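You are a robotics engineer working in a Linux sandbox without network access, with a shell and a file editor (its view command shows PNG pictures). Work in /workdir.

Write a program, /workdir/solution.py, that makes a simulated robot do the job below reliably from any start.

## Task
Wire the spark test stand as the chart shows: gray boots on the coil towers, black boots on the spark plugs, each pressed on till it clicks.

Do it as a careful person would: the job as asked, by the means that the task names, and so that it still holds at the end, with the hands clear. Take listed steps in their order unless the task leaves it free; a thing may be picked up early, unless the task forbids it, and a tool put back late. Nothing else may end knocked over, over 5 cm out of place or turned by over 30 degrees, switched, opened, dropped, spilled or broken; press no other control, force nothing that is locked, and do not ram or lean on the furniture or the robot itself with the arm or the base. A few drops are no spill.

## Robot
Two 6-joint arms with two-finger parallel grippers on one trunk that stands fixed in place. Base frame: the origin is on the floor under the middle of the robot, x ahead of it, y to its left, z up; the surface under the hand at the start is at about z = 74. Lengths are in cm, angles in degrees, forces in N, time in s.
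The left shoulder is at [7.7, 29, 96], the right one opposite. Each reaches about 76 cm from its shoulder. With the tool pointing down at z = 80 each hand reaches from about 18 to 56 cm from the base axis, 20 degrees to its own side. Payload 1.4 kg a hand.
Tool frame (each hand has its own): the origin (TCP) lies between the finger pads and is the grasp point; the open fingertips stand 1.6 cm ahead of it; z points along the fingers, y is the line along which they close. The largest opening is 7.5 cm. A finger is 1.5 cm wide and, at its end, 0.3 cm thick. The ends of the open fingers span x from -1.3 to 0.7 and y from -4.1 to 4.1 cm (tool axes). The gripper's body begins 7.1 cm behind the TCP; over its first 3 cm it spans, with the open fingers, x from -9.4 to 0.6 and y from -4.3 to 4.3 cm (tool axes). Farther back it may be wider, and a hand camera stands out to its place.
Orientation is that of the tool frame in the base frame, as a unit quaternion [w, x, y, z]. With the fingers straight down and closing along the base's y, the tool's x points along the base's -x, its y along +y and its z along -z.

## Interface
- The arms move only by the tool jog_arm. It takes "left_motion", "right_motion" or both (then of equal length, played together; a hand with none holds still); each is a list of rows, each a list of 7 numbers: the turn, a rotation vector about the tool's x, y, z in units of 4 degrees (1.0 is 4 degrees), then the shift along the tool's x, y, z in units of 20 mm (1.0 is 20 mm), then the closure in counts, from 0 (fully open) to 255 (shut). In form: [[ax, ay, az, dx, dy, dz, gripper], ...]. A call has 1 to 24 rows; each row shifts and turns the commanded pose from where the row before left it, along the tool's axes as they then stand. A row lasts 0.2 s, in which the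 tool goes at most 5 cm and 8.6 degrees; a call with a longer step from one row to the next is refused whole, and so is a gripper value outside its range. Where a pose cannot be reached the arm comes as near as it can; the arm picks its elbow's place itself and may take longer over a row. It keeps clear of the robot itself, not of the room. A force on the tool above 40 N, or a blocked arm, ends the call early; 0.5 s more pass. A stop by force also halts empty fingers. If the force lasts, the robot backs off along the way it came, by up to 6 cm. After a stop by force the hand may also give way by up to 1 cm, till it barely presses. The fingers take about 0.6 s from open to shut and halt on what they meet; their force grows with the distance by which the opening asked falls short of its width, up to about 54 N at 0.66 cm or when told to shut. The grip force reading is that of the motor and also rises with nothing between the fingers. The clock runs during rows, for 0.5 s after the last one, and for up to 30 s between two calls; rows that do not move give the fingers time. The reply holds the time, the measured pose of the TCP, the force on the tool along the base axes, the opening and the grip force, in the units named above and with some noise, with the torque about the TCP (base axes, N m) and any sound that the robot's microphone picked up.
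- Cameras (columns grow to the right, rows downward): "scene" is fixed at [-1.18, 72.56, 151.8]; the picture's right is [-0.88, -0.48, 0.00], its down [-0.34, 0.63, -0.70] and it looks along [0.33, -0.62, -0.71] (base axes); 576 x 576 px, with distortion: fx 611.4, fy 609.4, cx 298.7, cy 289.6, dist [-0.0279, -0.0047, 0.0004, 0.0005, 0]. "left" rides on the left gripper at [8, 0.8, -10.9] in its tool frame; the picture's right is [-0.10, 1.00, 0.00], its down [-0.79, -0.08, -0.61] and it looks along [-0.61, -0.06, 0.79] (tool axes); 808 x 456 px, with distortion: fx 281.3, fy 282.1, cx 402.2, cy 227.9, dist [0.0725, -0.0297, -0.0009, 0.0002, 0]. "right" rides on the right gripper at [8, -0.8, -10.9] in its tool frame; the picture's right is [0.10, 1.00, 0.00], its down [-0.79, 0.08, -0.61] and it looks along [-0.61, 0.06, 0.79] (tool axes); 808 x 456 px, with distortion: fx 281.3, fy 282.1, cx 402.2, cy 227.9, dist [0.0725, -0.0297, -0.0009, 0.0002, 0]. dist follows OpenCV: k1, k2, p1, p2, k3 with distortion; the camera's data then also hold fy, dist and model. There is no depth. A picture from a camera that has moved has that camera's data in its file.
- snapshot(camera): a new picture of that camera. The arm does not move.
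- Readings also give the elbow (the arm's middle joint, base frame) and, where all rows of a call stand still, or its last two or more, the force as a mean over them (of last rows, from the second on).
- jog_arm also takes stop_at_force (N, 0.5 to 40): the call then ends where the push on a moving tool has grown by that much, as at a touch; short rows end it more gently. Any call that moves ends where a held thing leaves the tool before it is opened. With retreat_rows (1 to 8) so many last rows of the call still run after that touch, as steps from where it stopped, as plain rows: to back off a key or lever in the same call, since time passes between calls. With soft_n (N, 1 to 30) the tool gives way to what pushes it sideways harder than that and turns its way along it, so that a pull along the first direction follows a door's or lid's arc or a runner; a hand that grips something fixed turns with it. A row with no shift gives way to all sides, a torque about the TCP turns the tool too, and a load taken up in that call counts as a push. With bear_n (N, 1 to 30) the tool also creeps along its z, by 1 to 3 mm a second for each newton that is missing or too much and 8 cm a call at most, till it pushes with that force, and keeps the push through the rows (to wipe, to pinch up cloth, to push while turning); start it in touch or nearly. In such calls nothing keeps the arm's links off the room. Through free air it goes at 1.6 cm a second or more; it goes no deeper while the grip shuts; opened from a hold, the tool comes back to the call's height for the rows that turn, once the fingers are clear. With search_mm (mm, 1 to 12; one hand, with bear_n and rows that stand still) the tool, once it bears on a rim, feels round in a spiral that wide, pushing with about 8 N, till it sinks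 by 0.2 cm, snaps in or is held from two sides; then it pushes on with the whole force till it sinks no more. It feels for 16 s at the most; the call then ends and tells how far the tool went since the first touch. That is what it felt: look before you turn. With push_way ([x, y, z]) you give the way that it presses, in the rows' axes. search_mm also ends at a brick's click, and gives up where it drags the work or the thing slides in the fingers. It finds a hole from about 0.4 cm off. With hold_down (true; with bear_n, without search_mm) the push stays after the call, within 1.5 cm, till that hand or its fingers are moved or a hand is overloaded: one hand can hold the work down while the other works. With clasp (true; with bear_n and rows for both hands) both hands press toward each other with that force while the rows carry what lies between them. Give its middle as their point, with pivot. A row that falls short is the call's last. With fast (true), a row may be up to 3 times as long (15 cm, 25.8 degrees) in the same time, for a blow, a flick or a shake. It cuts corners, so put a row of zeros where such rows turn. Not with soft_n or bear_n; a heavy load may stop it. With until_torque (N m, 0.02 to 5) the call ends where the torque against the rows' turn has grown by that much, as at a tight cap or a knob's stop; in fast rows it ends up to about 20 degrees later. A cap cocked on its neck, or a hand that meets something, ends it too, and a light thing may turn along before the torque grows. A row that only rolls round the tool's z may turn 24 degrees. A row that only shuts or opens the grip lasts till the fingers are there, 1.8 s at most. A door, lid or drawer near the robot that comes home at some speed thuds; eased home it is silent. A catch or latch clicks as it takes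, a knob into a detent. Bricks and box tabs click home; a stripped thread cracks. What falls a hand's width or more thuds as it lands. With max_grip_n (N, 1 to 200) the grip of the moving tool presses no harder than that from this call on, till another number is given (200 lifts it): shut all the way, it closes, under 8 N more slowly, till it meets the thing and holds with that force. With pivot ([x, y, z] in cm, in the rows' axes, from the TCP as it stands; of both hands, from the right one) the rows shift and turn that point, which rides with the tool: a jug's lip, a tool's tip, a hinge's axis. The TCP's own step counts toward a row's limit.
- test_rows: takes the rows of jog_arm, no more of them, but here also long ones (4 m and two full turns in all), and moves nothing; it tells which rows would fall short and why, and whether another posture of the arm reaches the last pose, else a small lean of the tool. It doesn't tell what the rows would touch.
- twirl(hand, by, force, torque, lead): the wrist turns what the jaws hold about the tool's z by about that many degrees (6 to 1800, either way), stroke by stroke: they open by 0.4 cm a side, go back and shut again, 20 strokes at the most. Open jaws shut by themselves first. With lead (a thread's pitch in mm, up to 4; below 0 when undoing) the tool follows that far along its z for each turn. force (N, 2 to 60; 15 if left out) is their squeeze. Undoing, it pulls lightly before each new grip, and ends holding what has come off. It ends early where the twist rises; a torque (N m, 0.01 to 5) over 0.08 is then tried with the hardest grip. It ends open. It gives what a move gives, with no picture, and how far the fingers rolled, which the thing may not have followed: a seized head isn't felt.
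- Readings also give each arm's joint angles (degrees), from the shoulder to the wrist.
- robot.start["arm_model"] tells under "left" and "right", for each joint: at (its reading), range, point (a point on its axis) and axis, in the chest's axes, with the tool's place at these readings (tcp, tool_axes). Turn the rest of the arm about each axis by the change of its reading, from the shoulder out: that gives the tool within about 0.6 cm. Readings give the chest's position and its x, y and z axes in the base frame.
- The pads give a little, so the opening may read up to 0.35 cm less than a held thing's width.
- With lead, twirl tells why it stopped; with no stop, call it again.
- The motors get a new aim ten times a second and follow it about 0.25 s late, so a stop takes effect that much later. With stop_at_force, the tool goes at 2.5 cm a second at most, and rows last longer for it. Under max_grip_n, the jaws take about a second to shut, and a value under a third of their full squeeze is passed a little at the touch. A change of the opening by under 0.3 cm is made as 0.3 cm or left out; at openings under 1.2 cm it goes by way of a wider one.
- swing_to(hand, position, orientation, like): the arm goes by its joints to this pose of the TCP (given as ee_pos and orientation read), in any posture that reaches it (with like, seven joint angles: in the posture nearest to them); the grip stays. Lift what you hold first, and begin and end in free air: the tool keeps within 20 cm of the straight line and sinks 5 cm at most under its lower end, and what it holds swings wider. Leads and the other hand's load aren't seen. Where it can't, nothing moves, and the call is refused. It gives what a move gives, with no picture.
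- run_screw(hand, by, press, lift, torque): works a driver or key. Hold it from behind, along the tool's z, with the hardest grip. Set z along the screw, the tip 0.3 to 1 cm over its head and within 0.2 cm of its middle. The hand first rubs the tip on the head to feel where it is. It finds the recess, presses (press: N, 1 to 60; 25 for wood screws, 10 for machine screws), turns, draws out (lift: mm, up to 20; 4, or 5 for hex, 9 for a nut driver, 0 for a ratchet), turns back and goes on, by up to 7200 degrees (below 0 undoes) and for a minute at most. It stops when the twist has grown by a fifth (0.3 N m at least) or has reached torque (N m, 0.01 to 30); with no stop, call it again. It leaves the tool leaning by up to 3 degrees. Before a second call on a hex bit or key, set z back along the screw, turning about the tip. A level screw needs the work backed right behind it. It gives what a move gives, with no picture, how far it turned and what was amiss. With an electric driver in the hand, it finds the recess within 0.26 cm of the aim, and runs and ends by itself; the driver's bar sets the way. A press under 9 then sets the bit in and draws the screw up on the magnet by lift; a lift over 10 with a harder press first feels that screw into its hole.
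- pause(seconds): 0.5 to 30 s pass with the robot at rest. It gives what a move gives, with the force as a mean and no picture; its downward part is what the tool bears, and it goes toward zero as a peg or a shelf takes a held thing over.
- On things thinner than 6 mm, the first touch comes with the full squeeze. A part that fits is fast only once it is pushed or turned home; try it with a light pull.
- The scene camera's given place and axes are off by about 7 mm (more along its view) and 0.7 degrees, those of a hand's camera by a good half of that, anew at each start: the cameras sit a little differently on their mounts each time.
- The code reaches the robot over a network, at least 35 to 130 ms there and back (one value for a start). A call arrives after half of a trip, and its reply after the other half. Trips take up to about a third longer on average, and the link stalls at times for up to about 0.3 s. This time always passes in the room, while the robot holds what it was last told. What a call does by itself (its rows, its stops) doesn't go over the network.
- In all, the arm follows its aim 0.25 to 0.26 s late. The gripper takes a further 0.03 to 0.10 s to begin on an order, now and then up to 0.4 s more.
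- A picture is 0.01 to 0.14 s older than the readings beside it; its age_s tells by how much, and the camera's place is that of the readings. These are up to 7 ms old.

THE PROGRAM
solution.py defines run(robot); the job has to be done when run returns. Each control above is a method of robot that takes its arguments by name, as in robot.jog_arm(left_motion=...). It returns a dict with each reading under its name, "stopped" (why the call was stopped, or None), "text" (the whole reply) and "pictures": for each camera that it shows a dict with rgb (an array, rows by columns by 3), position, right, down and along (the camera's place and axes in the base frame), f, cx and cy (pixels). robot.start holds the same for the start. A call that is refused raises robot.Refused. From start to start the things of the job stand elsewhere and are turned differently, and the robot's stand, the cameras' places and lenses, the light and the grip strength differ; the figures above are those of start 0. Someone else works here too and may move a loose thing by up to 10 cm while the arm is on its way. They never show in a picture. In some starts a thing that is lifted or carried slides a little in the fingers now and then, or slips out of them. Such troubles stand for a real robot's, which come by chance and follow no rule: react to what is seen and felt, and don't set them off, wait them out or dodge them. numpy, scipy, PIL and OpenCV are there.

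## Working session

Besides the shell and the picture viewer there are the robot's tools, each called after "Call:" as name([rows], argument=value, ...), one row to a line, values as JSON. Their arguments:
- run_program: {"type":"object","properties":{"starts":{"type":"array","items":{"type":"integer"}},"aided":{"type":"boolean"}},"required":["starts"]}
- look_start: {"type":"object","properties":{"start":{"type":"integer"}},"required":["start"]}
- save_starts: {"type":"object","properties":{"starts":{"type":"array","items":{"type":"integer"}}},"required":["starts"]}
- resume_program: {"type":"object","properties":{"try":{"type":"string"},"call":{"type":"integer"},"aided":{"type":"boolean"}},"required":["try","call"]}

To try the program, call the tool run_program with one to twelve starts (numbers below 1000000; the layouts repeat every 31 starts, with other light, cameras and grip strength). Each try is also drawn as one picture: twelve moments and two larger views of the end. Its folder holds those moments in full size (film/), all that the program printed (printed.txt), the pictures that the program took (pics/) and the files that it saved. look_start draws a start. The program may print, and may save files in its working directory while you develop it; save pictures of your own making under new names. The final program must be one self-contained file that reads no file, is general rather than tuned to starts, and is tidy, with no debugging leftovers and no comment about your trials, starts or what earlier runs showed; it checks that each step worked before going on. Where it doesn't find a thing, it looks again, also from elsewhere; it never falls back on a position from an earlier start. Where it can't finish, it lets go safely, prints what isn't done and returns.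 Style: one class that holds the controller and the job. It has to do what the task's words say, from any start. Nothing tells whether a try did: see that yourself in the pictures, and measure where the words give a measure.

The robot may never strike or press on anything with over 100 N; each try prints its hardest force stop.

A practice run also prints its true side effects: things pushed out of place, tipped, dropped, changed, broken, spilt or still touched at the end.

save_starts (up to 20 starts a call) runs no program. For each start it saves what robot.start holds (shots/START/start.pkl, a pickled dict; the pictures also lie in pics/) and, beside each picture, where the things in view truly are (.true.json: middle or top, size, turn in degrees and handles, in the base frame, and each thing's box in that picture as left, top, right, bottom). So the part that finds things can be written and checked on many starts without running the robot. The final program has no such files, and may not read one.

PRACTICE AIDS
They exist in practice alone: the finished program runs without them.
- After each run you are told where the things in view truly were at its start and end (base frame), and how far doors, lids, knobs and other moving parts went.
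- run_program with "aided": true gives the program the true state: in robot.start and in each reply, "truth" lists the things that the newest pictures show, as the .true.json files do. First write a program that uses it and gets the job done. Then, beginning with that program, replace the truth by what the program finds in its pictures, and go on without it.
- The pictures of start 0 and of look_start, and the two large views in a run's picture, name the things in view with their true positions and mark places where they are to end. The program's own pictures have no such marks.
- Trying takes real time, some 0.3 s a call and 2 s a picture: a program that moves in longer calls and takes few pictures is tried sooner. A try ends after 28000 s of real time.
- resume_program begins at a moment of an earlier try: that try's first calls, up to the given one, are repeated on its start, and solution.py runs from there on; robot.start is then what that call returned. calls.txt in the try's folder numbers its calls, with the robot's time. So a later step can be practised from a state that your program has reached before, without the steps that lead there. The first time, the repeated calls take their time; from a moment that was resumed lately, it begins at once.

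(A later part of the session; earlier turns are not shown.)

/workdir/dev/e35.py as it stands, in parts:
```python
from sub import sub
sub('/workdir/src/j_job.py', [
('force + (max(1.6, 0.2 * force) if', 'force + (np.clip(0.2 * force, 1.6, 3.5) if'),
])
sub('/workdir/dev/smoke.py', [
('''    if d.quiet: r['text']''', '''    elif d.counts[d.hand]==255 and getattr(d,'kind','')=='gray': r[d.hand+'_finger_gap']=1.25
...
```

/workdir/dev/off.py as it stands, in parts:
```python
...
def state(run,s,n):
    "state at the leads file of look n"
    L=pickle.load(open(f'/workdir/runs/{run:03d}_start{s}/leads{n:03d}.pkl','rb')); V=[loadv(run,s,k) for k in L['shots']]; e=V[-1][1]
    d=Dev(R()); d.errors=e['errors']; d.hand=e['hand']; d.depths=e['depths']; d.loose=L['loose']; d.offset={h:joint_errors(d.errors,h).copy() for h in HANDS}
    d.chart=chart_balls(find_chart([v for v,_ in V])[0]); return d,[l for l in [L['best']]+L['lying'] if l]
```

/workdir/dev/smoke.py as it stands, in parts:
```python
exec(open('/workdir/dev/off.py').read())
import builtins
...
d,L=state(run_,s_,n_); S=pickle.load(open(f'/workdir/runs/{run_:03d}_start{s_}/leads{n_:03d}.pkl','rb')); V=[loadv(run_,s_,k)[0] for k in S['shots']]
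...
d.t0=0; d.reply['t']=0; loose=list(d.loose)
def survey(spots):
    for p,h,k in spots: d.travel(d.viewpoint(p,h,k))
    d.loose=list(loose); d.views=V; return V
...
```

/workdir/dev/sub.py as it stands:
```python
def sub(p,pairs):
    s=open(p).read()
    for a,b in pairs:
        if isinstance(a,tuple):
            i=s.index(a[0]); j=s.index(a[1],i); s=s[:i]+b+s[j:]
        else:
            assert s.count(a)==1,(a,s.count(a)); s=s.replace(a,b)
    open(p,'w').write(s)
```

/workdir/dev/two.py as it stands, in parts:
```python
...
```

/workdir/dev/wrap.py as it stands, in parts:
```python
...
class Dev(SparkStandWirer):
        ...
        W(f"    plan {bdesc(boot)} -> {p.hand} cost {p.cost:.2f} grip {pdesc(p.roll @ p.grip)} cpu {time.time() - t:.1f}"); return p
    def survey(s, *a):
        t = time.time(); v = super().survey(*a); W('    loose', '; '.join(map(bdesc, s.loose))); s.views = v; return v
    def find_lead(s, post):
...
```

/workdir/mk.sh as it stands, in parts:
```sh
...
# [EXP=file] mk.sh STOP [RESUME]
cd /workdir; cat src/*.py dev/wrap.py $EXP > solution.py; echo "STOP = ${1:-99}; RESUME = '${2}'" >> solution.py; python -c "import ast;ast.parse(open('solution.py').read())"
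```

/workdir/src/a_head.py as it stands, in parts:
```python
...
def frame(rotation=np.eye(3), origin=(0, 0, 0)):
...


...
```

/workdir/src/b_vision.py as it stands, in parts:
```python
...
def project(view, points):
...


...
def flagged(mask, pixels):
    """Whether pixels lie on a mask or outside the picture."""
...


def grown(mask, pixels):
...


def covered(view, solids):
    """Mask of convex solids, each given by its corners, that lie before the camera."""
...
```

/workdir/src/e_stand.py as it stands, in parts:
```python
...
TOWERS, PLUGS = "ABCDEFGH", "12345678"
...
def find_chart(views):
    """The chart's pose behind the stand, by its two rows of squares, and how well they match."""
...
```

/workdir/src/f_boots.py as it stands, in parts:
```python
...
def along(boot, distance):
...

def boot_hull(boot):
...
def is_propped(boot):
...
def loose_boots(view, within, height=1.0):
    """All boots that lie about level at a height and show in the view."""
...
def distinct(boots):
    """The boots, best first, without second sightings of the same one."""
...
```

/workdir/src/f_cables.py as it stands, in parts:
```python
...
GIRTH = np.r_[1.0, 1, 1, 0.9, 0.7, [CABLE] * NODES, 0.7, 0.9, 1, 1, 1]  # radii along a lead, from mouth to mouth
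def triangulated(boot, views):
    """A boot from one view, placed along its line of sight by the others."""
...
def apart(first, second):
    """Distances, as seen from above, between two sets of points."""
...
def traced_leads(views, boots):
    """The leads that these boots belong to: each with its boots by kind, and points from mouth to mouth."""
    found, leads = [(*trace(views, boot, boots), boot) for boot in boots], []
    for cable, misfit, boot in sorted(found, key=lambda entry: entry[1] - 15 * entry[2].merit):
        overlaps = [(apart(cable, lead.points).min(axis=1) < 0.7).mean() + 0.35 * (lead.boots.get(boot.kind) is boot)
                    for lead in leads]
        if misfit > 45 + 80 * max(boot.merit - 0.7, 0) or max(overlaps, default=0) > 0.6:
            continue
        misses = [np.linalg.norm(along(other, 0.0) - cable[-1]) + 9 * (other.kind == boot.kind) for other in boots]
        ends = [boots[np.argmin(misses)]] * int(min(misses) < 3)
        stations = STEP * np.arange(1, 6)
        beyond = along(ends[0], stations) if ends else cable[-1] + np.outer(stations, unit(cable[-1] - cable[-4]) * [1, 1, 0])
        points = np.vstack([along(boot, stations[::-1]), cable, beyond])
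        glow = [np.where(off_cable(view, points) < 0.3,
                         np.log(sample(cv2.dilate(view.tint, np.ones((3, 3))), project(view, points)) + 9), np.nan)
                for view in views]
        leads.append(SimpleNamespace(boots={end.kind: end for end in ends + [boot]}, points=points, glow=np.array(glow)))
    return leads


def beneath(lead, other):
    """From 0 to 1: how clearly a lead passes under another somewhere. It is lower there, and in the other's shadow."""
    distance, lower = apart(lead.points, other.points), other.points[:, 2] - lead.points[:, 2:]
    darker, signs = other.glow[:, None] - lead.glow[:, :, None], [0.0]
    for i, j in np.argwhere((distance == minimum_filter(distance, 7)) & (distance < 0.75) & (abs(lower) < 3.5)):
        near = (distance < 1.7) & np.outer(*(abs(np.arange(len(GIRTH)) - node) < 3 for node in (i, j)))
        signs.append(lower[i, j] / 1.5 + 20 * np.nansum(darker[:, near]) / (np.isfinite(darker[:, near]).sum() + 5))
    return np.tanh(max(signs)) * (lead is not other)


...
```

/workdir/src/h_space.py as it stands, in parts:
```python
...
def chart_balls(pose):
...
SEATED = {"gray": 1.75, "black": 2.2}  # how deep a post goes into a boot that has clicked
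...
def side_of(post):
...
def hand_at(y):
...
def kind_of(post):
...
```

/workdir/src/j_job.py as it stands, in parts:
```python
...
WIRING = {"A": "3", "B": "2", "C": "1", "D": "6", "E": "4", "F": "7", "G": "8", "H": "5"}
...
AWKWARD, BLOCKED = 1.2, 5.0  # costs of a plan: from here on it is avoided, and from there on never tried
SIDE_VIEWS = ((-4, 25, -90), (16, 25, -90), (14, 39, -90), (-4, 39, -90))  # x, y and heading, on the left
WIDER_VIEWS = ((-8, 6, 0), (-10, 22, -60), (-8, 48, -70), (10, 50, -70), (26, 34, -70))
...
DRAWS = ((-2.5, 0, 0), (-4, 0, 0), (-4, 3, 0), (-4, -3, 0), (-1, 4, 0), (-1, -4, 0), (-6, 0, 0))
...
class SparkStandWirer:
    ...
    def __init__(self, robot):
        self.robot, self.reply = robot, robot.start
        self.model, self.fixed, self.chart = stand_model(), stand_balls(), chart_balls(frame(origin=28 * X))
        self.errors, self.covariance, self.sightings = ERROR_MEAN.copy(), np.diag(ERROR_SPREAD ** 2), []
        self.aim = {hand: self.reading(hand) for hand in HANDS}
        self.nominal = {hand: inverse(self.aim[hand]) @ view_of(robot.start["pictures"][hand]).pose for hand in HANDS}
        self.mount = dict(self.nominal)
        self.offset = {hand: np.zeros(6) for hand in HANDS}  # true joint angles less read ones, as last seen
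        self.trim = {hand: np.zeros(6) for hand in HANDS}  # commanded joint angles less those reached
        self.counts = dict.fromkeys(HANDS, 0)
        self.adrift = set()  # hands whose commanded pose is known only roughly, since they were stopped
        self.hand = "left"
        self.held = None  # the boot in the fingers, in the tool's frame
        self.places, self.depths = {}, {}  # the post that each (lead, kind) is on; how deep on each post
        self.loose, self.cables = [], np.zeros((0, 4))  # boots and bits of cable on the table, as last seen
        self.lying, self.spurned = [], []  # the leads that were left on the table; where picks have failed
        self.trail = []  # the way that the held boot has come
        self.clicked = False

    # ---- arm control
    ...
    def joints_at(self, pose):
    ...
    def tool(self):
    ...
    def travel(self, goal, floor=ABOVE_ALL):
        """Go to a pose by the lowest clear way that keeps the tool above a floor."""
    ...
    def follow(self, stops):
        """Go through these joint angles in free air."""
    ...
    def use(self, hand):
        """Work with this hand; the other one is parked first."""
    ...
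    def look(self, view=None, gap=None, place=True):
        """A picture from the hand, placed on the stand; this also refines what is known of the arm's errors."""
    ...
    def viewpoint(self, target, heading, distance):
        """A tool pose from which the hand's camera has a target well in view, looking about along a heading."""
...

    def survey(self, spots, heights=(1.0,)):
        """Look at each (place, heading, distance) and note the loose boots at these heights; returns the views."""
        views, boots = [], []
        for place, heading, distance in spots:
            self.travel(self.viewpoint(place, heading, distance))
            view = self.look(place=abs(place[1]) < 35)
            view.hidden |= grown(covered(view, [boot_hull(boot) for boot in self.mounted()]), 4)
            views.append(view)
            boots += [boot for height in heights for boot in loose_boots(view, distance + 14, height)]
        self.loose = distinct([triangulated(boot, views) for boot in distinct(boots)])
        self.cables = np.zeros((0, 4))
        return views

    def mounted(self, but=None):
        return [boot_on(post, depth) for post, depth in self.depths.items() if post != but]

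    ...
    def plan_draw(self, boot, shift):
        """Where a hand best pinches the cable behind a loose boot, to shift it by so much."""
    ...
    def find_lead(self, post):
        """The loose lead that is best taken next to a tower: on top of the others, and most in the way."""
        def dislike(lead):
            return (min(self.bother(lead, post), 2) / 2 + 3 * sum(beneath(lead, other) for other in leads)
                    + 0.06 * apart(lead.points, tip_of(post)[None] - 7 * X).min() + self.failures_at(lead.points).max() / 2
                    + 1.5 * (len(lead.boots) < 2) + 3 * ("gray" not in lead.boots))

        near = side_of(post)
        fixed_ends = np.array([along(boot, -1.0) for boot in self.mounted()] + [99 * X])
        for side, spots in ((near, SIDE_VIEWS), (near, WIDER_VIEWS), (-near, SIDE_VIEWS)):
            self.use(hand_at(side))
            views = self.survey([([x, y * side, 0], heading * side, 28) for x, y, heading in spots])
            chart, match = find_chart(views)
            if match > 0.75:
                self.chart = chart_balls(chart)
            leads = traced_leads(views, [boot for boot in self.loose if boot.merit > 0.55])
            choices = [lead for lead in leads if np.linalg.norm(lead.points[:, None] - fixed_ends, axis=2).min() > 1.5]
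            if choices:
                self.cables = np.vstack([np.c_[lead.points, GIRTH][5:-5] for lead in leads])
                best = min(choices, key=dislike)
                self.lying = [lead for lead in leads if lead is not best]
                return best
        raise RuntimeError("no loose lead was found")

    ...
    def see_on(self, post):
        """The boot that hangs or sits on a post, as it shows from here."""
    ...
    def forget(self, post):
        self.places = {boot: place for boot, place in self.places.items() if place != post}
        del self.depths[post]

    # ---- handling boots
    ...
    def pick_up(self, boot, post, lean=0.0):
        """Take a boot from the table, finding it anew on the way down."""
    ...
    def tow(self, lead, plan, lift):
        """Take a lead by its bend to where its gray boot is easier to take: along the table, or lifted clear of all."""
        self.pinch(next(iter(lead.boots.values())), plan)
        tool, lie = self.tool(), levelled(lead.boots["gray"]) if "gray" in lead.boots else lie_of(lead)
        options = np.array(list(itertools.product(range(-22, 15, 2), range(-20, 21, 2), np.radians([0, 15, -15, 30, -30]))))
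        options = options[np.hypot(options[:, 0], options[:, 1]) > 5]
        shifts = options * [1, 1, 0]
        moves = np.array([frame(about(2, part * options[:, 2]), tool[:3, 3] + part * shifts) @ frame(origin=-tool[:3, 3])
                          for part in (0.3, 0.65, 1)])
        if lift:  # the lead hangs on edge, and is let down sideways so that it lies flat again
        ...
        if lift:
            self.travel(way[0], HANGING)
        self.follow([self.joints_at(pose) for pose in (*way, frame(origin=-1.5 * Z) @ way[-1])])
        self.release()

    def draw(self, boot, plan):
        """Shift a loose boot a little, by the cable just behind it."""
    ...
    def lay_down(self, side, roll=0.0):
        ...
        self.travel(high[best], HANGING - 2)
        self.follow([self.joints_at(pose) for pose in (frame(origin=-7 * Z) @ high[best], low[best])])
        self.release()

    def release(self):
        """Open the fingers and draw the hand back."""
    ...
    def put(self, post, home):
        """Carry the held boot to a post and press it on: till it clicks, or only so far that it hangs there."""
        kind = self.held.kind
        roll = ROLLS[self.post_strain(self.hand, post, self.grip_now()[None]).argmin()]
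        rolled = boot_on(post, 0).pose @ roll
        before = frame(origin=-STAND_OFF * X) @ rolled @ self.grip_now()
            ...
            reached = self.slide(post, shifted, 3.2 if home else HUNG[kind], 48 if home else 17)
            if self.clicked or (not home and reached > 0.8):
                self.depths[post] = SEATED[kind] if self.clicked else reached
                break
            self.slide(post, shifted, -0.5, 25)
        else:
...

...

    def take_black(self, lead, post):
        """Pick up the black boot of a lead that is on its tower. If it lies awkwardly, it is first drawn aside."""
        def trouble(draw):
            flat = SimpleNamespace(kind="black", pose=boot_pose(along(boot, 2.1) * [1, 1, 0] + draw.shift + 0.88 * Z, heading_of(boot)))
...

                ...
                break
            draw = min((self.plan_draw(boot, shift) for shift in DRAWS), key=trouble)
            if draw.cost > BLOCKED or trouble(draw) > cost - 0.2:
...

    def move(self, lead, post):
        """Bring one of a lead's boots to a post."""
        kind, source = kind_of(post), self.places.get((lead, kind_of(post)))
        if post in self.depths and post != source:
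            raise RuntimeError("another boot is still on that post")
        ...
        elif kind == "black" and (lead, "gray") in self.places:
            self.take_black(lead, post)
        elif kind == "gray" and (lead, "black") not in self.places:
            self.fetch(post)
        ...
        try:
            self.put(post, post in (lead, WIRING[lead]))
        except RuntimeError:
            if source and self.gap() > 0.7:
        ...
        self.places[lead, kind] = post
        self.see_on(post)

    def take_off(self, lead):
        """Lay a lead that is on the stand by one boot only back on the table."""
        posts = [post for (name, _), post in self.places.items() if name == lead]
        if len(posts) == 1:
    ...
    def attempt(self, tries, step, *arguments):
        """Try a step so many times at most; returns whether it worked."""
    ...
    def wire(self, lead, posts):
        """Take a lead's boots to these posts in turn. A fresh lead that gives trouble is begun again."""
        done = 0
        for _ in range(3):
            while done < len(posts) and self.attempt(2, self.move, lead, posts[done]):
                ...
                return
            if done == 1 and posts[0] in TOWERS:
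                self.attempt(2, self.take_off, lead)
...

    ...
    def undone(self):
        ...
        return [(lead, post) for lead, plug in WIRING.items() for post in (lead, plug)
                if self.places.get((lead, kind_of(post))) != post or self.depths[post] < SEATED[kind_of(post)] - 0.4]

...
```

```bash
cd /workdir; grep -H "# DRAW" runs/03[1-4]_start*/log.txt | awk '{for(i=1;i<=NF;i++) if($i=="left"||$i=="right"){print $(i+1), $1}}' | sort -n | awk '{printf "%s %s | ", $1, substr($2,6,12)}'; echo; grep -h -A1 "# BLACK" runs/03[1-4]_start*/log.txt | grep "plan" | sed 's/.*cost \([0-9.]*\).*/\1/' | sort -n | awk '{a[NR]=$1} END{for(p=0.5;p<=1;p+=0.025) printf "%.3f:%s ", p, a[int(p*NR)]; print NR}'
```

```text
0.0 031_start310 | 0.0 031_start326 | 0.0 031_start326 | 0.0 031_start337 | 0.0 031_start337 | 0.0 033_start437 | 0.0 033_start449 | 0.0 033_start456 | 0.0 034_start477 | 0.0 034_start477 | 0.0 034_start484 | 0.0 034_start486 | 0.0 034_start486 | 0.0 034_start487 | 0.0 034_start493 | 0.01 033_start437 | 0.01 033_start438 | 0.01 033_start438 | 0.01 033_start438 | 0.01 033_start459 | 0.01 033_start459 | 0.01 033_start459 | 0.01 033_start459 | 0.03 031_start313 | 0.03 033_start437 | 0.07 033_start437 | 0.07 033_start437 | 0.08 034_start475 | 0.08 034_start475 | 0.1 031_start313 | 0.1 031_start313 | 0.1 031_start313 | 0.1 031_start326 | 0.1 033_start437 | 0.1 033_start437 | 0.1 033_start459 | 0.1 034_start493 | 0.11 033_start437 | 0.12 034_start493 | 0.13 031_start313 | 0.27 034_start493 | 0.36 033_start461 | 1.46 034_start475 | 1.51 034_start475 | 2.24 034_start475 | 2.27 034_start475 | 2.3 034_start475 | 3.73 031_start337 | 3.96 031_start337 | 
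0.500:0.15 0.525:0.15 0.550:0.16 0.575:0.17 0.600:0.19 0.625:0.20 0.650:0.21 0.675:0.25 0.700:0.26 0.725:0.27 0.750:0.31 0.775:0.33 0.800:0.43 0.825:0.52 0.850:0.65 0.875:1.45 0.900:1.66 0.925:2.32 0.950:3.01 0.975:6.00 312
```

```bash
cd /workdir; python - <<'E'
import sys; sys.path.insert(0,'dev')
from sub import sub
sub('src/j_job.py',[
("""        self.places, self.depths = {}, {}  # the post that each (lead, kind) is on; how deep on each post
""","""        self.places, self.depths = {}, {}  # the post that each (lead, kind) is on; how deep on each post
        self.seated = set()  # the posts whose boot has clicked
"""),
("""        self.trail = []  # the way that the held boot has come
""","""        self.trail = []  # the way that the held boot has come
        self.laid = None  # where a lead has just been laid down, on top of all others
"""),
(("    def survey(self, spots, heights=(1.0,)):","    def mounted(self"),
'''    def survey(self, spots, heights=(1.0,), earlier=()):
        """Look at each (place, heading, distance) and note the loose boots at these heights; returns all the views."""
        views = list(earlier)
        for place, heading, distance in spots:
            self.travel(self.viewpoint(place, heading, distance))
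            view = self.look(place=abs(place[1]) < 35)
            view.hidden |= grown(covered(view, [boot_hull(boot) for boot in self.mounted()]), 4)
            view.boots = [boot for height in heights for boot in loose_boots(view, distance + 14, height)]
            views.append(view)
        self.loose = distinct([triangulated(boot, views) for boot in distinct([b for view in views for b in view.boots])])
        self.cables = np.zeros((0, 4))
        return views

'''),
(("        near = side_of(post)\n","            chart, match = find_chart(views)"),
'''        side, laid, self.laid = side_of(post), self.laid, None
        fixed_ends = np.array([along(boot, -1.0) for boot in self.mounted()] + [99 * X])
        self.use(hand_at(side))
        for spots in (SIDE_VIEWS, WIDER_VIEWS):
            views = self.survey([([x, y * side, 0], heading * side, 28) for x, y, heading in spots])
            for bend in [along(boot, -16.0) * [1, 1, 0] for boot in self.loose if boot.merit > 0.8]:
                if abs(bend[1]) > 40 and sum(not flagged(view.hidden, project(view, bend)) for view in views) < 2:
                    views = self.survey([(bend, -80 * side, 28)], earlier=views)
'''),
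("""                self.cables = np.vstack([np.c_[lead.points, GIRTH][5:-5] for lead in leads])
""","""                self.cables = np.vstack([np.c_[lead.points, GIRTH][5:-5] for lead in leads])
                if laid is not None:
                    min(leads, key=lambda lead: apart(lead.points, laid[None]).min()).on_top = True
"""),
("""        del self.depths[post]
""","""        self.seated.discard(post)
        del self.depths[post]
"""),
("""        self.follow([self.joints_at(pose) for pose in (*way, frame(origin=-1.5 * Z) @ way[-1])])
        self.release()
""","""        self.follow([self.joints_at(pose) for pose in (*way, frame(origin=-1.5 * Z) @ way[-1])])
        self.laid = self.tool()[:3, 3]
        self.release()
"""),
("""        self.follow([self.joints_at(pose) for pose in (frame(origin=-7 * Z) @ high[best], low[best])])
""","""        self.follow([self.joints_at(pose) for pose in (frame(origin=-7 * Z) @ high[best], low[best])])
        self.laid = self.tool()[:3, 3]
"""),
('''        """Carry the held boot to a post and press it on: till it clicks, or only so far that it hangs there."""''',
 '''        """Carry the held boot to a post and press it on: till it clicks, or only so far that it hangs there.

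        One that sticks twice short of the click is left hanging, to be gripped anew.
        """'''),
("""            if self.clicked or (not home and reached > 0.8):
                self.depths[post] = SEATED[kind] if self.clicked else reached
                break
""","""            if self.clicked:
                self.seated.add(post)
            if self.clicked or (0.8 < reached < SEATED[kind] + 0.3 and (shift or not home)):
                self.depths[post] = SEATED[kind] if self.clicked else reached
                break
"""),
(("    def take_black(self, lead, post):","        def trouble(draw):"),
'''    def lay_ready(self, lead, post):
        """Find the black boot of a lead that is on its tower. If it lies awkwardly, it is drawn aside."""
'''),
(("            draw = min((self.plan_draw(boot, shift)","    def move(self, lead, post):"),
'''            draws = [draw for draw in (self.plan_draw(boot, shift) for shift in DRAWS) if draw.cost < AWKWARD]
            draw = min(draws, key=trouble, default=None)
            if not draw or trouble(draw) > cost - 0.2:
                break
            self.draw(boot, draw)
        if cost > BLOCKED + 1.5 * is_propped(boot):
            raise RuntimeError("the hand can't get at the black boot")
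        return boot

'''),
("""        kind, source = kind_of(post), self.places.get((lead, kind_of(post)))
""","""        kind, source, home = kind_of(post), self.places.get((lead, kind_of(post))), post in (lead, WIRING[lead])
"""),
("            self.take_black(lead, post)\n","            self.pick_up(self.lay_ready(lead, post), post)\n"),
("            self.put(post, post in (lead, WIRING[lead]))\n","            self.put(post, home)\n"),
("""        self.see_on(post)

    def take_off""","""        self.see_on(post)
        if home and post not in self.seated:
            raise RuntimeError("the boot didn't click")

    def take_off"""),
(("        done = 0\n","            if done == 1 and posts[0] in TOWERS:"),
'''        steps = [(self.move, lead, post) for post in posts] + [(self.lay_ready, lead, WIRING[lead])] * (posts[-1] in TOWERS)
        done = 0
        for _ in range(3):
            while done < len(steps) and self.attempt(2, *steps[done]):
                done += 1
            if done == len(steps):
                return
'''),
("""                if self.places.get((lead, kind_of(post))) != post or self.depths[post] < SEATED[kind_of(post)] - 0.4]""",
"""                if self.places.get((lead, kind_of(post))) != post or post not in self.seated
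                or self.depths[post] < SEATED[kind_of(post)] - 0.4]"""),
])
sub('src/f_cables.py',[
("points=points, glow=np.array(glow)))","points=points, glow=np.array(glow),\n                                     on_top=False))"),
("""        signs.append(lower[i, j] / 1.5 + 20 * np.nansum(darker[:, near]) / (np.isfinite(darker[:, near]).sum() + 5))
""","""        signs.append(lower[i, j] / 1.5 + 20 * np.nansum(darker[:, near]) / (np.isfinite(darker[:, near]).sum() + 5)
                     + 1.5 * (other.on_top - lead.on_top))
"""),
])
sub('dev/wrap.py',[("    def survey(s, *a):\n        t = time.time(); v = super().survey(*a)","    def survey(s, *a, **k):\n        t = time.time(); v = super().survey(*a, **k)")])
sub('dev/off.py',[("    d.chart=chart_balls(","    for l in [L['best']]+L['lying']: l.on_top=getattr(l,'on_top',False)\n    d.chart=chart_balls(")])
sub('dev/smoke.py',[("def survey(spots):","def survey(spots,**k):")])
E
./mk.sh 99; python dev/smoke.py 23 12 8 31 2>&1 | tail -20; sed -n '/def put/,/# ---- the job/p' src/j_job.py
```

```text
Traceback (most recent call last):
  File "/workdir/dev/smoke.py", line 4, in <module>
    d,L=state(run_,s_,n_); S=pickle.load(open(f'/workdir/runs/{run_:03d}_start{s_}/leads{n_:03d}.pkl','rb')); V=[loadv(run_,s_,k)[0] for k in S['shots']]
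        ~~~~~^^^^^^^^^^^^
  File "<string>", line 26, in state
AttributeError: 'NoneType' object has no attribute 'on_top' and no __dict__ for setting new attributes
    def put(self, post, home):
        """Carry the held boot to a post and press it on: till it clicks, or only so far that it hangs there.

        One that sticks twice short of the click is left hanging, to be gripped anew.
        """
        kind = self.held.kind
        roll = ROLLS[self.post_strain(self.hand, post, self.grip_now()[None]).argmin()]
        rolled = boot_on(post, 0).pose @ roll
        before = frame(origin=-STAND_OFF * X) @ rolled @ self.grip_now()
        if kind == "black":
            self.travel(lifted(before, rolled, 3))
        else:
            self.travel(before, 0)
        self.check_held(post)
        for shift in (0, 0.2, -0.2, 0.4, -0.4):
            shifted = frame(origin=shift * Z) @ rolled
            if not self.line_up(post, shifted, shift):
                self.trim[self.hand] *= 0
                continue
            reached = self.slide(post, shifted, 3.2 if home else HUNG[kind], 48 if home else 17)
            if self.clicked:
                self.seated.add(post)
            if self.clicked or (0.8 < reached < SEATED[kind] + 0.3 and (shift or not home)):
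                self.depths[post] = SEATED[kind] if self.clicked else reached
                break
            self.slide(post, shifted, -0.5, 25)
        else:
            raise RuntimeError("the boot wouldn't go on")
        self.held = None
        self.open_to(OPENING[kind])
        self.reach(lifted(self.tool(), rolled, 5), 1)

    # ---- the job
```

```bash
cd /workdir; sed -i "s/    for l in \[L\['best'\]\]+L\['lying'\]: l.on_top/    for l in filter(None,[L['best']]+L['lying']): l.on_top/" dev/off.py; python dev/smoke.py 23 12 8 31 2>&1 | tail -20; grep -n "== op\|#\|!!" runs/034_start477/log.txt | cut -c1-180 | sed -n '/B->B/,$p' | head -70
```

```text
== op 0 D->D c0 t0 real 1798240870
    # LEAD look 0 g[-5.36 13.91  1.07] yaw-113 up2 m1.04 wing 1 ends 2 others 3
3.6890153884887695
== op 1 D->3 c0 t0 real 1798240874
    # DRAW b[-2.42  8.6   0.86] yaw0 up0 m0.00 (-4, 0, 0) left 0.0 [-7.2   8.6   1.72] y-0 l0 p-4
    # PINCH look 1
    # DRAW b[-2.42  8.6   0.86] yaw0 up0 m0.00 (-4, 0, 0) left 0.0 [-7.2   8.6   1.72] y-0 l0 p-4
    # PINCH look 1
== op 2 D->6 c0 t0 real 1798240879
{('D', 'gray'): 'D', ('D', 'black'): '6'} {'D': 1.75, '6': 2.200000000000001}
    # LAY (1,)
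    # PINCHPLAN cost 0.77 [27.58 24.21  1.77] y44 l0 p12
    # PINCH look 1
    # PINCHPLAN cost 0.77 [27.58 24.21  1.77] y44 l0 p12
    # PINCH look 1
    # LAY (1, 1.3)
    # NOTE c0 look 0 None
== op 3 inspect look 1
    # INSPECT 
[('A', 'A'), ('A', '3'), ('B', 'B'), ('B', '2'), ('C', 'C'), ('C', '1'), ('D', 'D'), ('D', '6'), ('E', 'E'), ('E', '4'), ('F', 'F'), ('F', '7'), ('G', 'G'), ('G', '8'), ('H', 'H'), ('H', '5')]
852:== op 15 B->B c680 t986 real 1789
864:    # LEAD look 145 g[-0.4  25.19  0.78] yaw-93 up0 m1.04 wing 1 ends 2 others 1
902:      !! call 720 None ['heard: snap']
908:== op 16 B->2 c724 t1052 real 1957
914:    # BLACK look 153 b[-3.06 17.32  0.82] yaw19 up-1 m1.04
952:      !! call 761 None ['heard: snap']
958:== op 17 A->A c766 t1107 real 2082
969:    # LEAD look 163 g[21.73 14.46  0.33] yaw-130 up6 m1.04 wing 1 ends 2 others 0
971:    # PINCHPLAN cost 0.88 [30.48 26.01  1.8 ] y24 l0 p36
973:    # PINCH look 164
992:    # LEAD look 168 g[13.66 33.06  0.88] yaw-122 up1 m1.04 wing 1 ends 2 others 0
994:    # PINCHPLAN cost 0.72 [22.49 44.54  1.82] y28 l0 p24
996:    # PINCH look 169
1015:    # LEAD look 173 g[10.97 38.56  0.91] yaw-125 up0 m1.04 wing 1 ends 2 others 0
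1017:    # PINCHPLAN cost 0.76 [20.41 49.45  1.82] y27 l0 p24
1019:    # PINCH look 174
1038:    # LEAD look 178 g[ 8.41 38.8   0.94] yaw-121 up1 m1.04 wing 1 ends 2 others 0
1040:    # PINCHPLAN cost 0.65 [15.45 49.84  1.77] y54 l0 p12
1042:    # PINCH look 179
1061:    # LEAD look 183 g[ 7.73 38.68  0.93] yaw-124 up0 m1.04 wing 1 ends 2 others 0
1063:    # PINCHPLAN cost 0.69 [17.74 51.36  1.82] y11 l0 p24
1065:    # PINCH look 184
1084:    # LEAD look 188 g[ 8.34 41.31  1.01] yaw-149 up-1 m1.02 wing -1 ends 2 others 0
1086:    # PINCHPLAN cost 0.88 [19.47 43.77  1.82] y19 l0 p24
1088:    # PINCH look 189
1092:      !! call 891 stopped in row 3 (left hand): the force on the tool changed by as much as was asked; the commanded pose now lies on the row's line, as far along as the tool 
1094:    # NOTE c893 look 189 the fingers missed the cable
1097:== op 18 A->A c896 t1345 real 2484
1098:      !! swing 898
1109:    # LEAD look 193 g[ 8.52 42.61  0.89] yaw-151 up-1 m1.04 wing -1 ends 2 others 0
1110:    # PINCHPLAN cost 0.92 [21.06 45.54  1.82] y8 l0 p24
1118:      !! call 910 stopped in row 3 (left hand): the force on the tool changed by as much as was asked; the commanded pose now lies on the row's line, as far along as the tool 
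1121:    # NOTE c911 look 196 the fingers didn't get down beside the boot
1124:== op 19 A->A c913 t1376 real 2537
1125:      !! swing 915
1136:    # LEAD look 200 g[ 8.4  43.05  0.99] yaw-151 up0 m1.04 wing 1 ends 2 others 0
1138:    # PINCHPLAN cost 0.79 [19.72 49.78  1.82] y30 l0 p24
1140:    # PINCH look 201
1158:    # LEAD look 205 b[-0.06 27.55  0.58] yaw-118 up-2 m0.97 wing False ends 1 others 0
1159:    # PINCHPLAN cost 0.12 [ 3.34 39.47  2.4 ] y53 l0 p-0
1160:    # PINCH look 206
1163:      !! call 948 None ['the left forearm leant on something, up to 6 N']
1164:      !! call 949 None ['the left forearm leant on something, up to 4 N']
1165:      !! call 950 None ['the left forearm leant on something, up to 5 N']
1167:      !! call 951 None ['the left forearm leant on something, up to 5 N']
1183:    # LEAD look 210 g[-0.91 33.52  1.05] yaw-125 up1 m0.98 wing 1 ends 2 others 0
1185:    # PINCHPLAN cost 0.16 [ 6.63 44.76  2.44] y40 l0 p-0
1187:    # PINCH look 211
1206:    # LEAD look 215 g[ 2.16 38.68  0.99] yaw-125 up-2 m1.04 wing 1 ends 2 others 0
1208:    # PINCHPLAN cost 0.61 [13.74 51.58  1.77] y3 l0 p12
1210:    # PINCH look 216
1229:    # LEAD look 220 g[ 6.8  44.3   0.98] yaw-156 up0 m1.02 wing 1 ends 2 others 0
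1231:    # PINCHPLAN cost 0.67 [17.07 45.17  1.77] y20 l0 p12
1233:    # PINCH look 221
1263:    # LEAD look 230 g[-5.7  29.01  0.63] yaw-124 up2 m1.04 wing -1 ends 2 others 0
1265:    # PINCHPLAN cost 0.67 [ 5.31 39.24  1.66] y45 l0 p-0
1267:    # PINCH look 231
1270:    # NOTE c1047 look 231 the cable isn't where it was seen
1273:== op 20 A->A c1050 t1653 real 3043
1284:    # LEAD look 235 g[-0.64 29.56  0.53] yaw-175 up-0 m1.04 wing 1 ends 2 others 0
1286:    # PINCHPLAN cost 0.58 [13.93 32.49  1.66] y5 l0 p-0
1299:    # LAY (1, 0.0)
1315:    # LEAD look 242 g[-4.61 22.98  1.19] yaw-109 up-4 m1.02 wing 1 ends 1 others 0
1320:    # NOTE c1083 look 243 the boot isn't where it was seen
1323:== op 21 A->A c1085 t1730 real 3195
1354:    # NOTE c1115 look 256 no loose lead was found
1357:== op 22 A->A c1118 t1813 real 3327
1389:    # NOTE c1151 look 269 no loose lead was found
1392:== op 23 C->1 c1153 t1908 real 3475
1431:      !! call 1189 None ['heard: snap']
```

```bash
cd /workdir/dev; python two.py f 2 34:477:161,162,164,167,169,172,177,182
```

```text
(no output)
```

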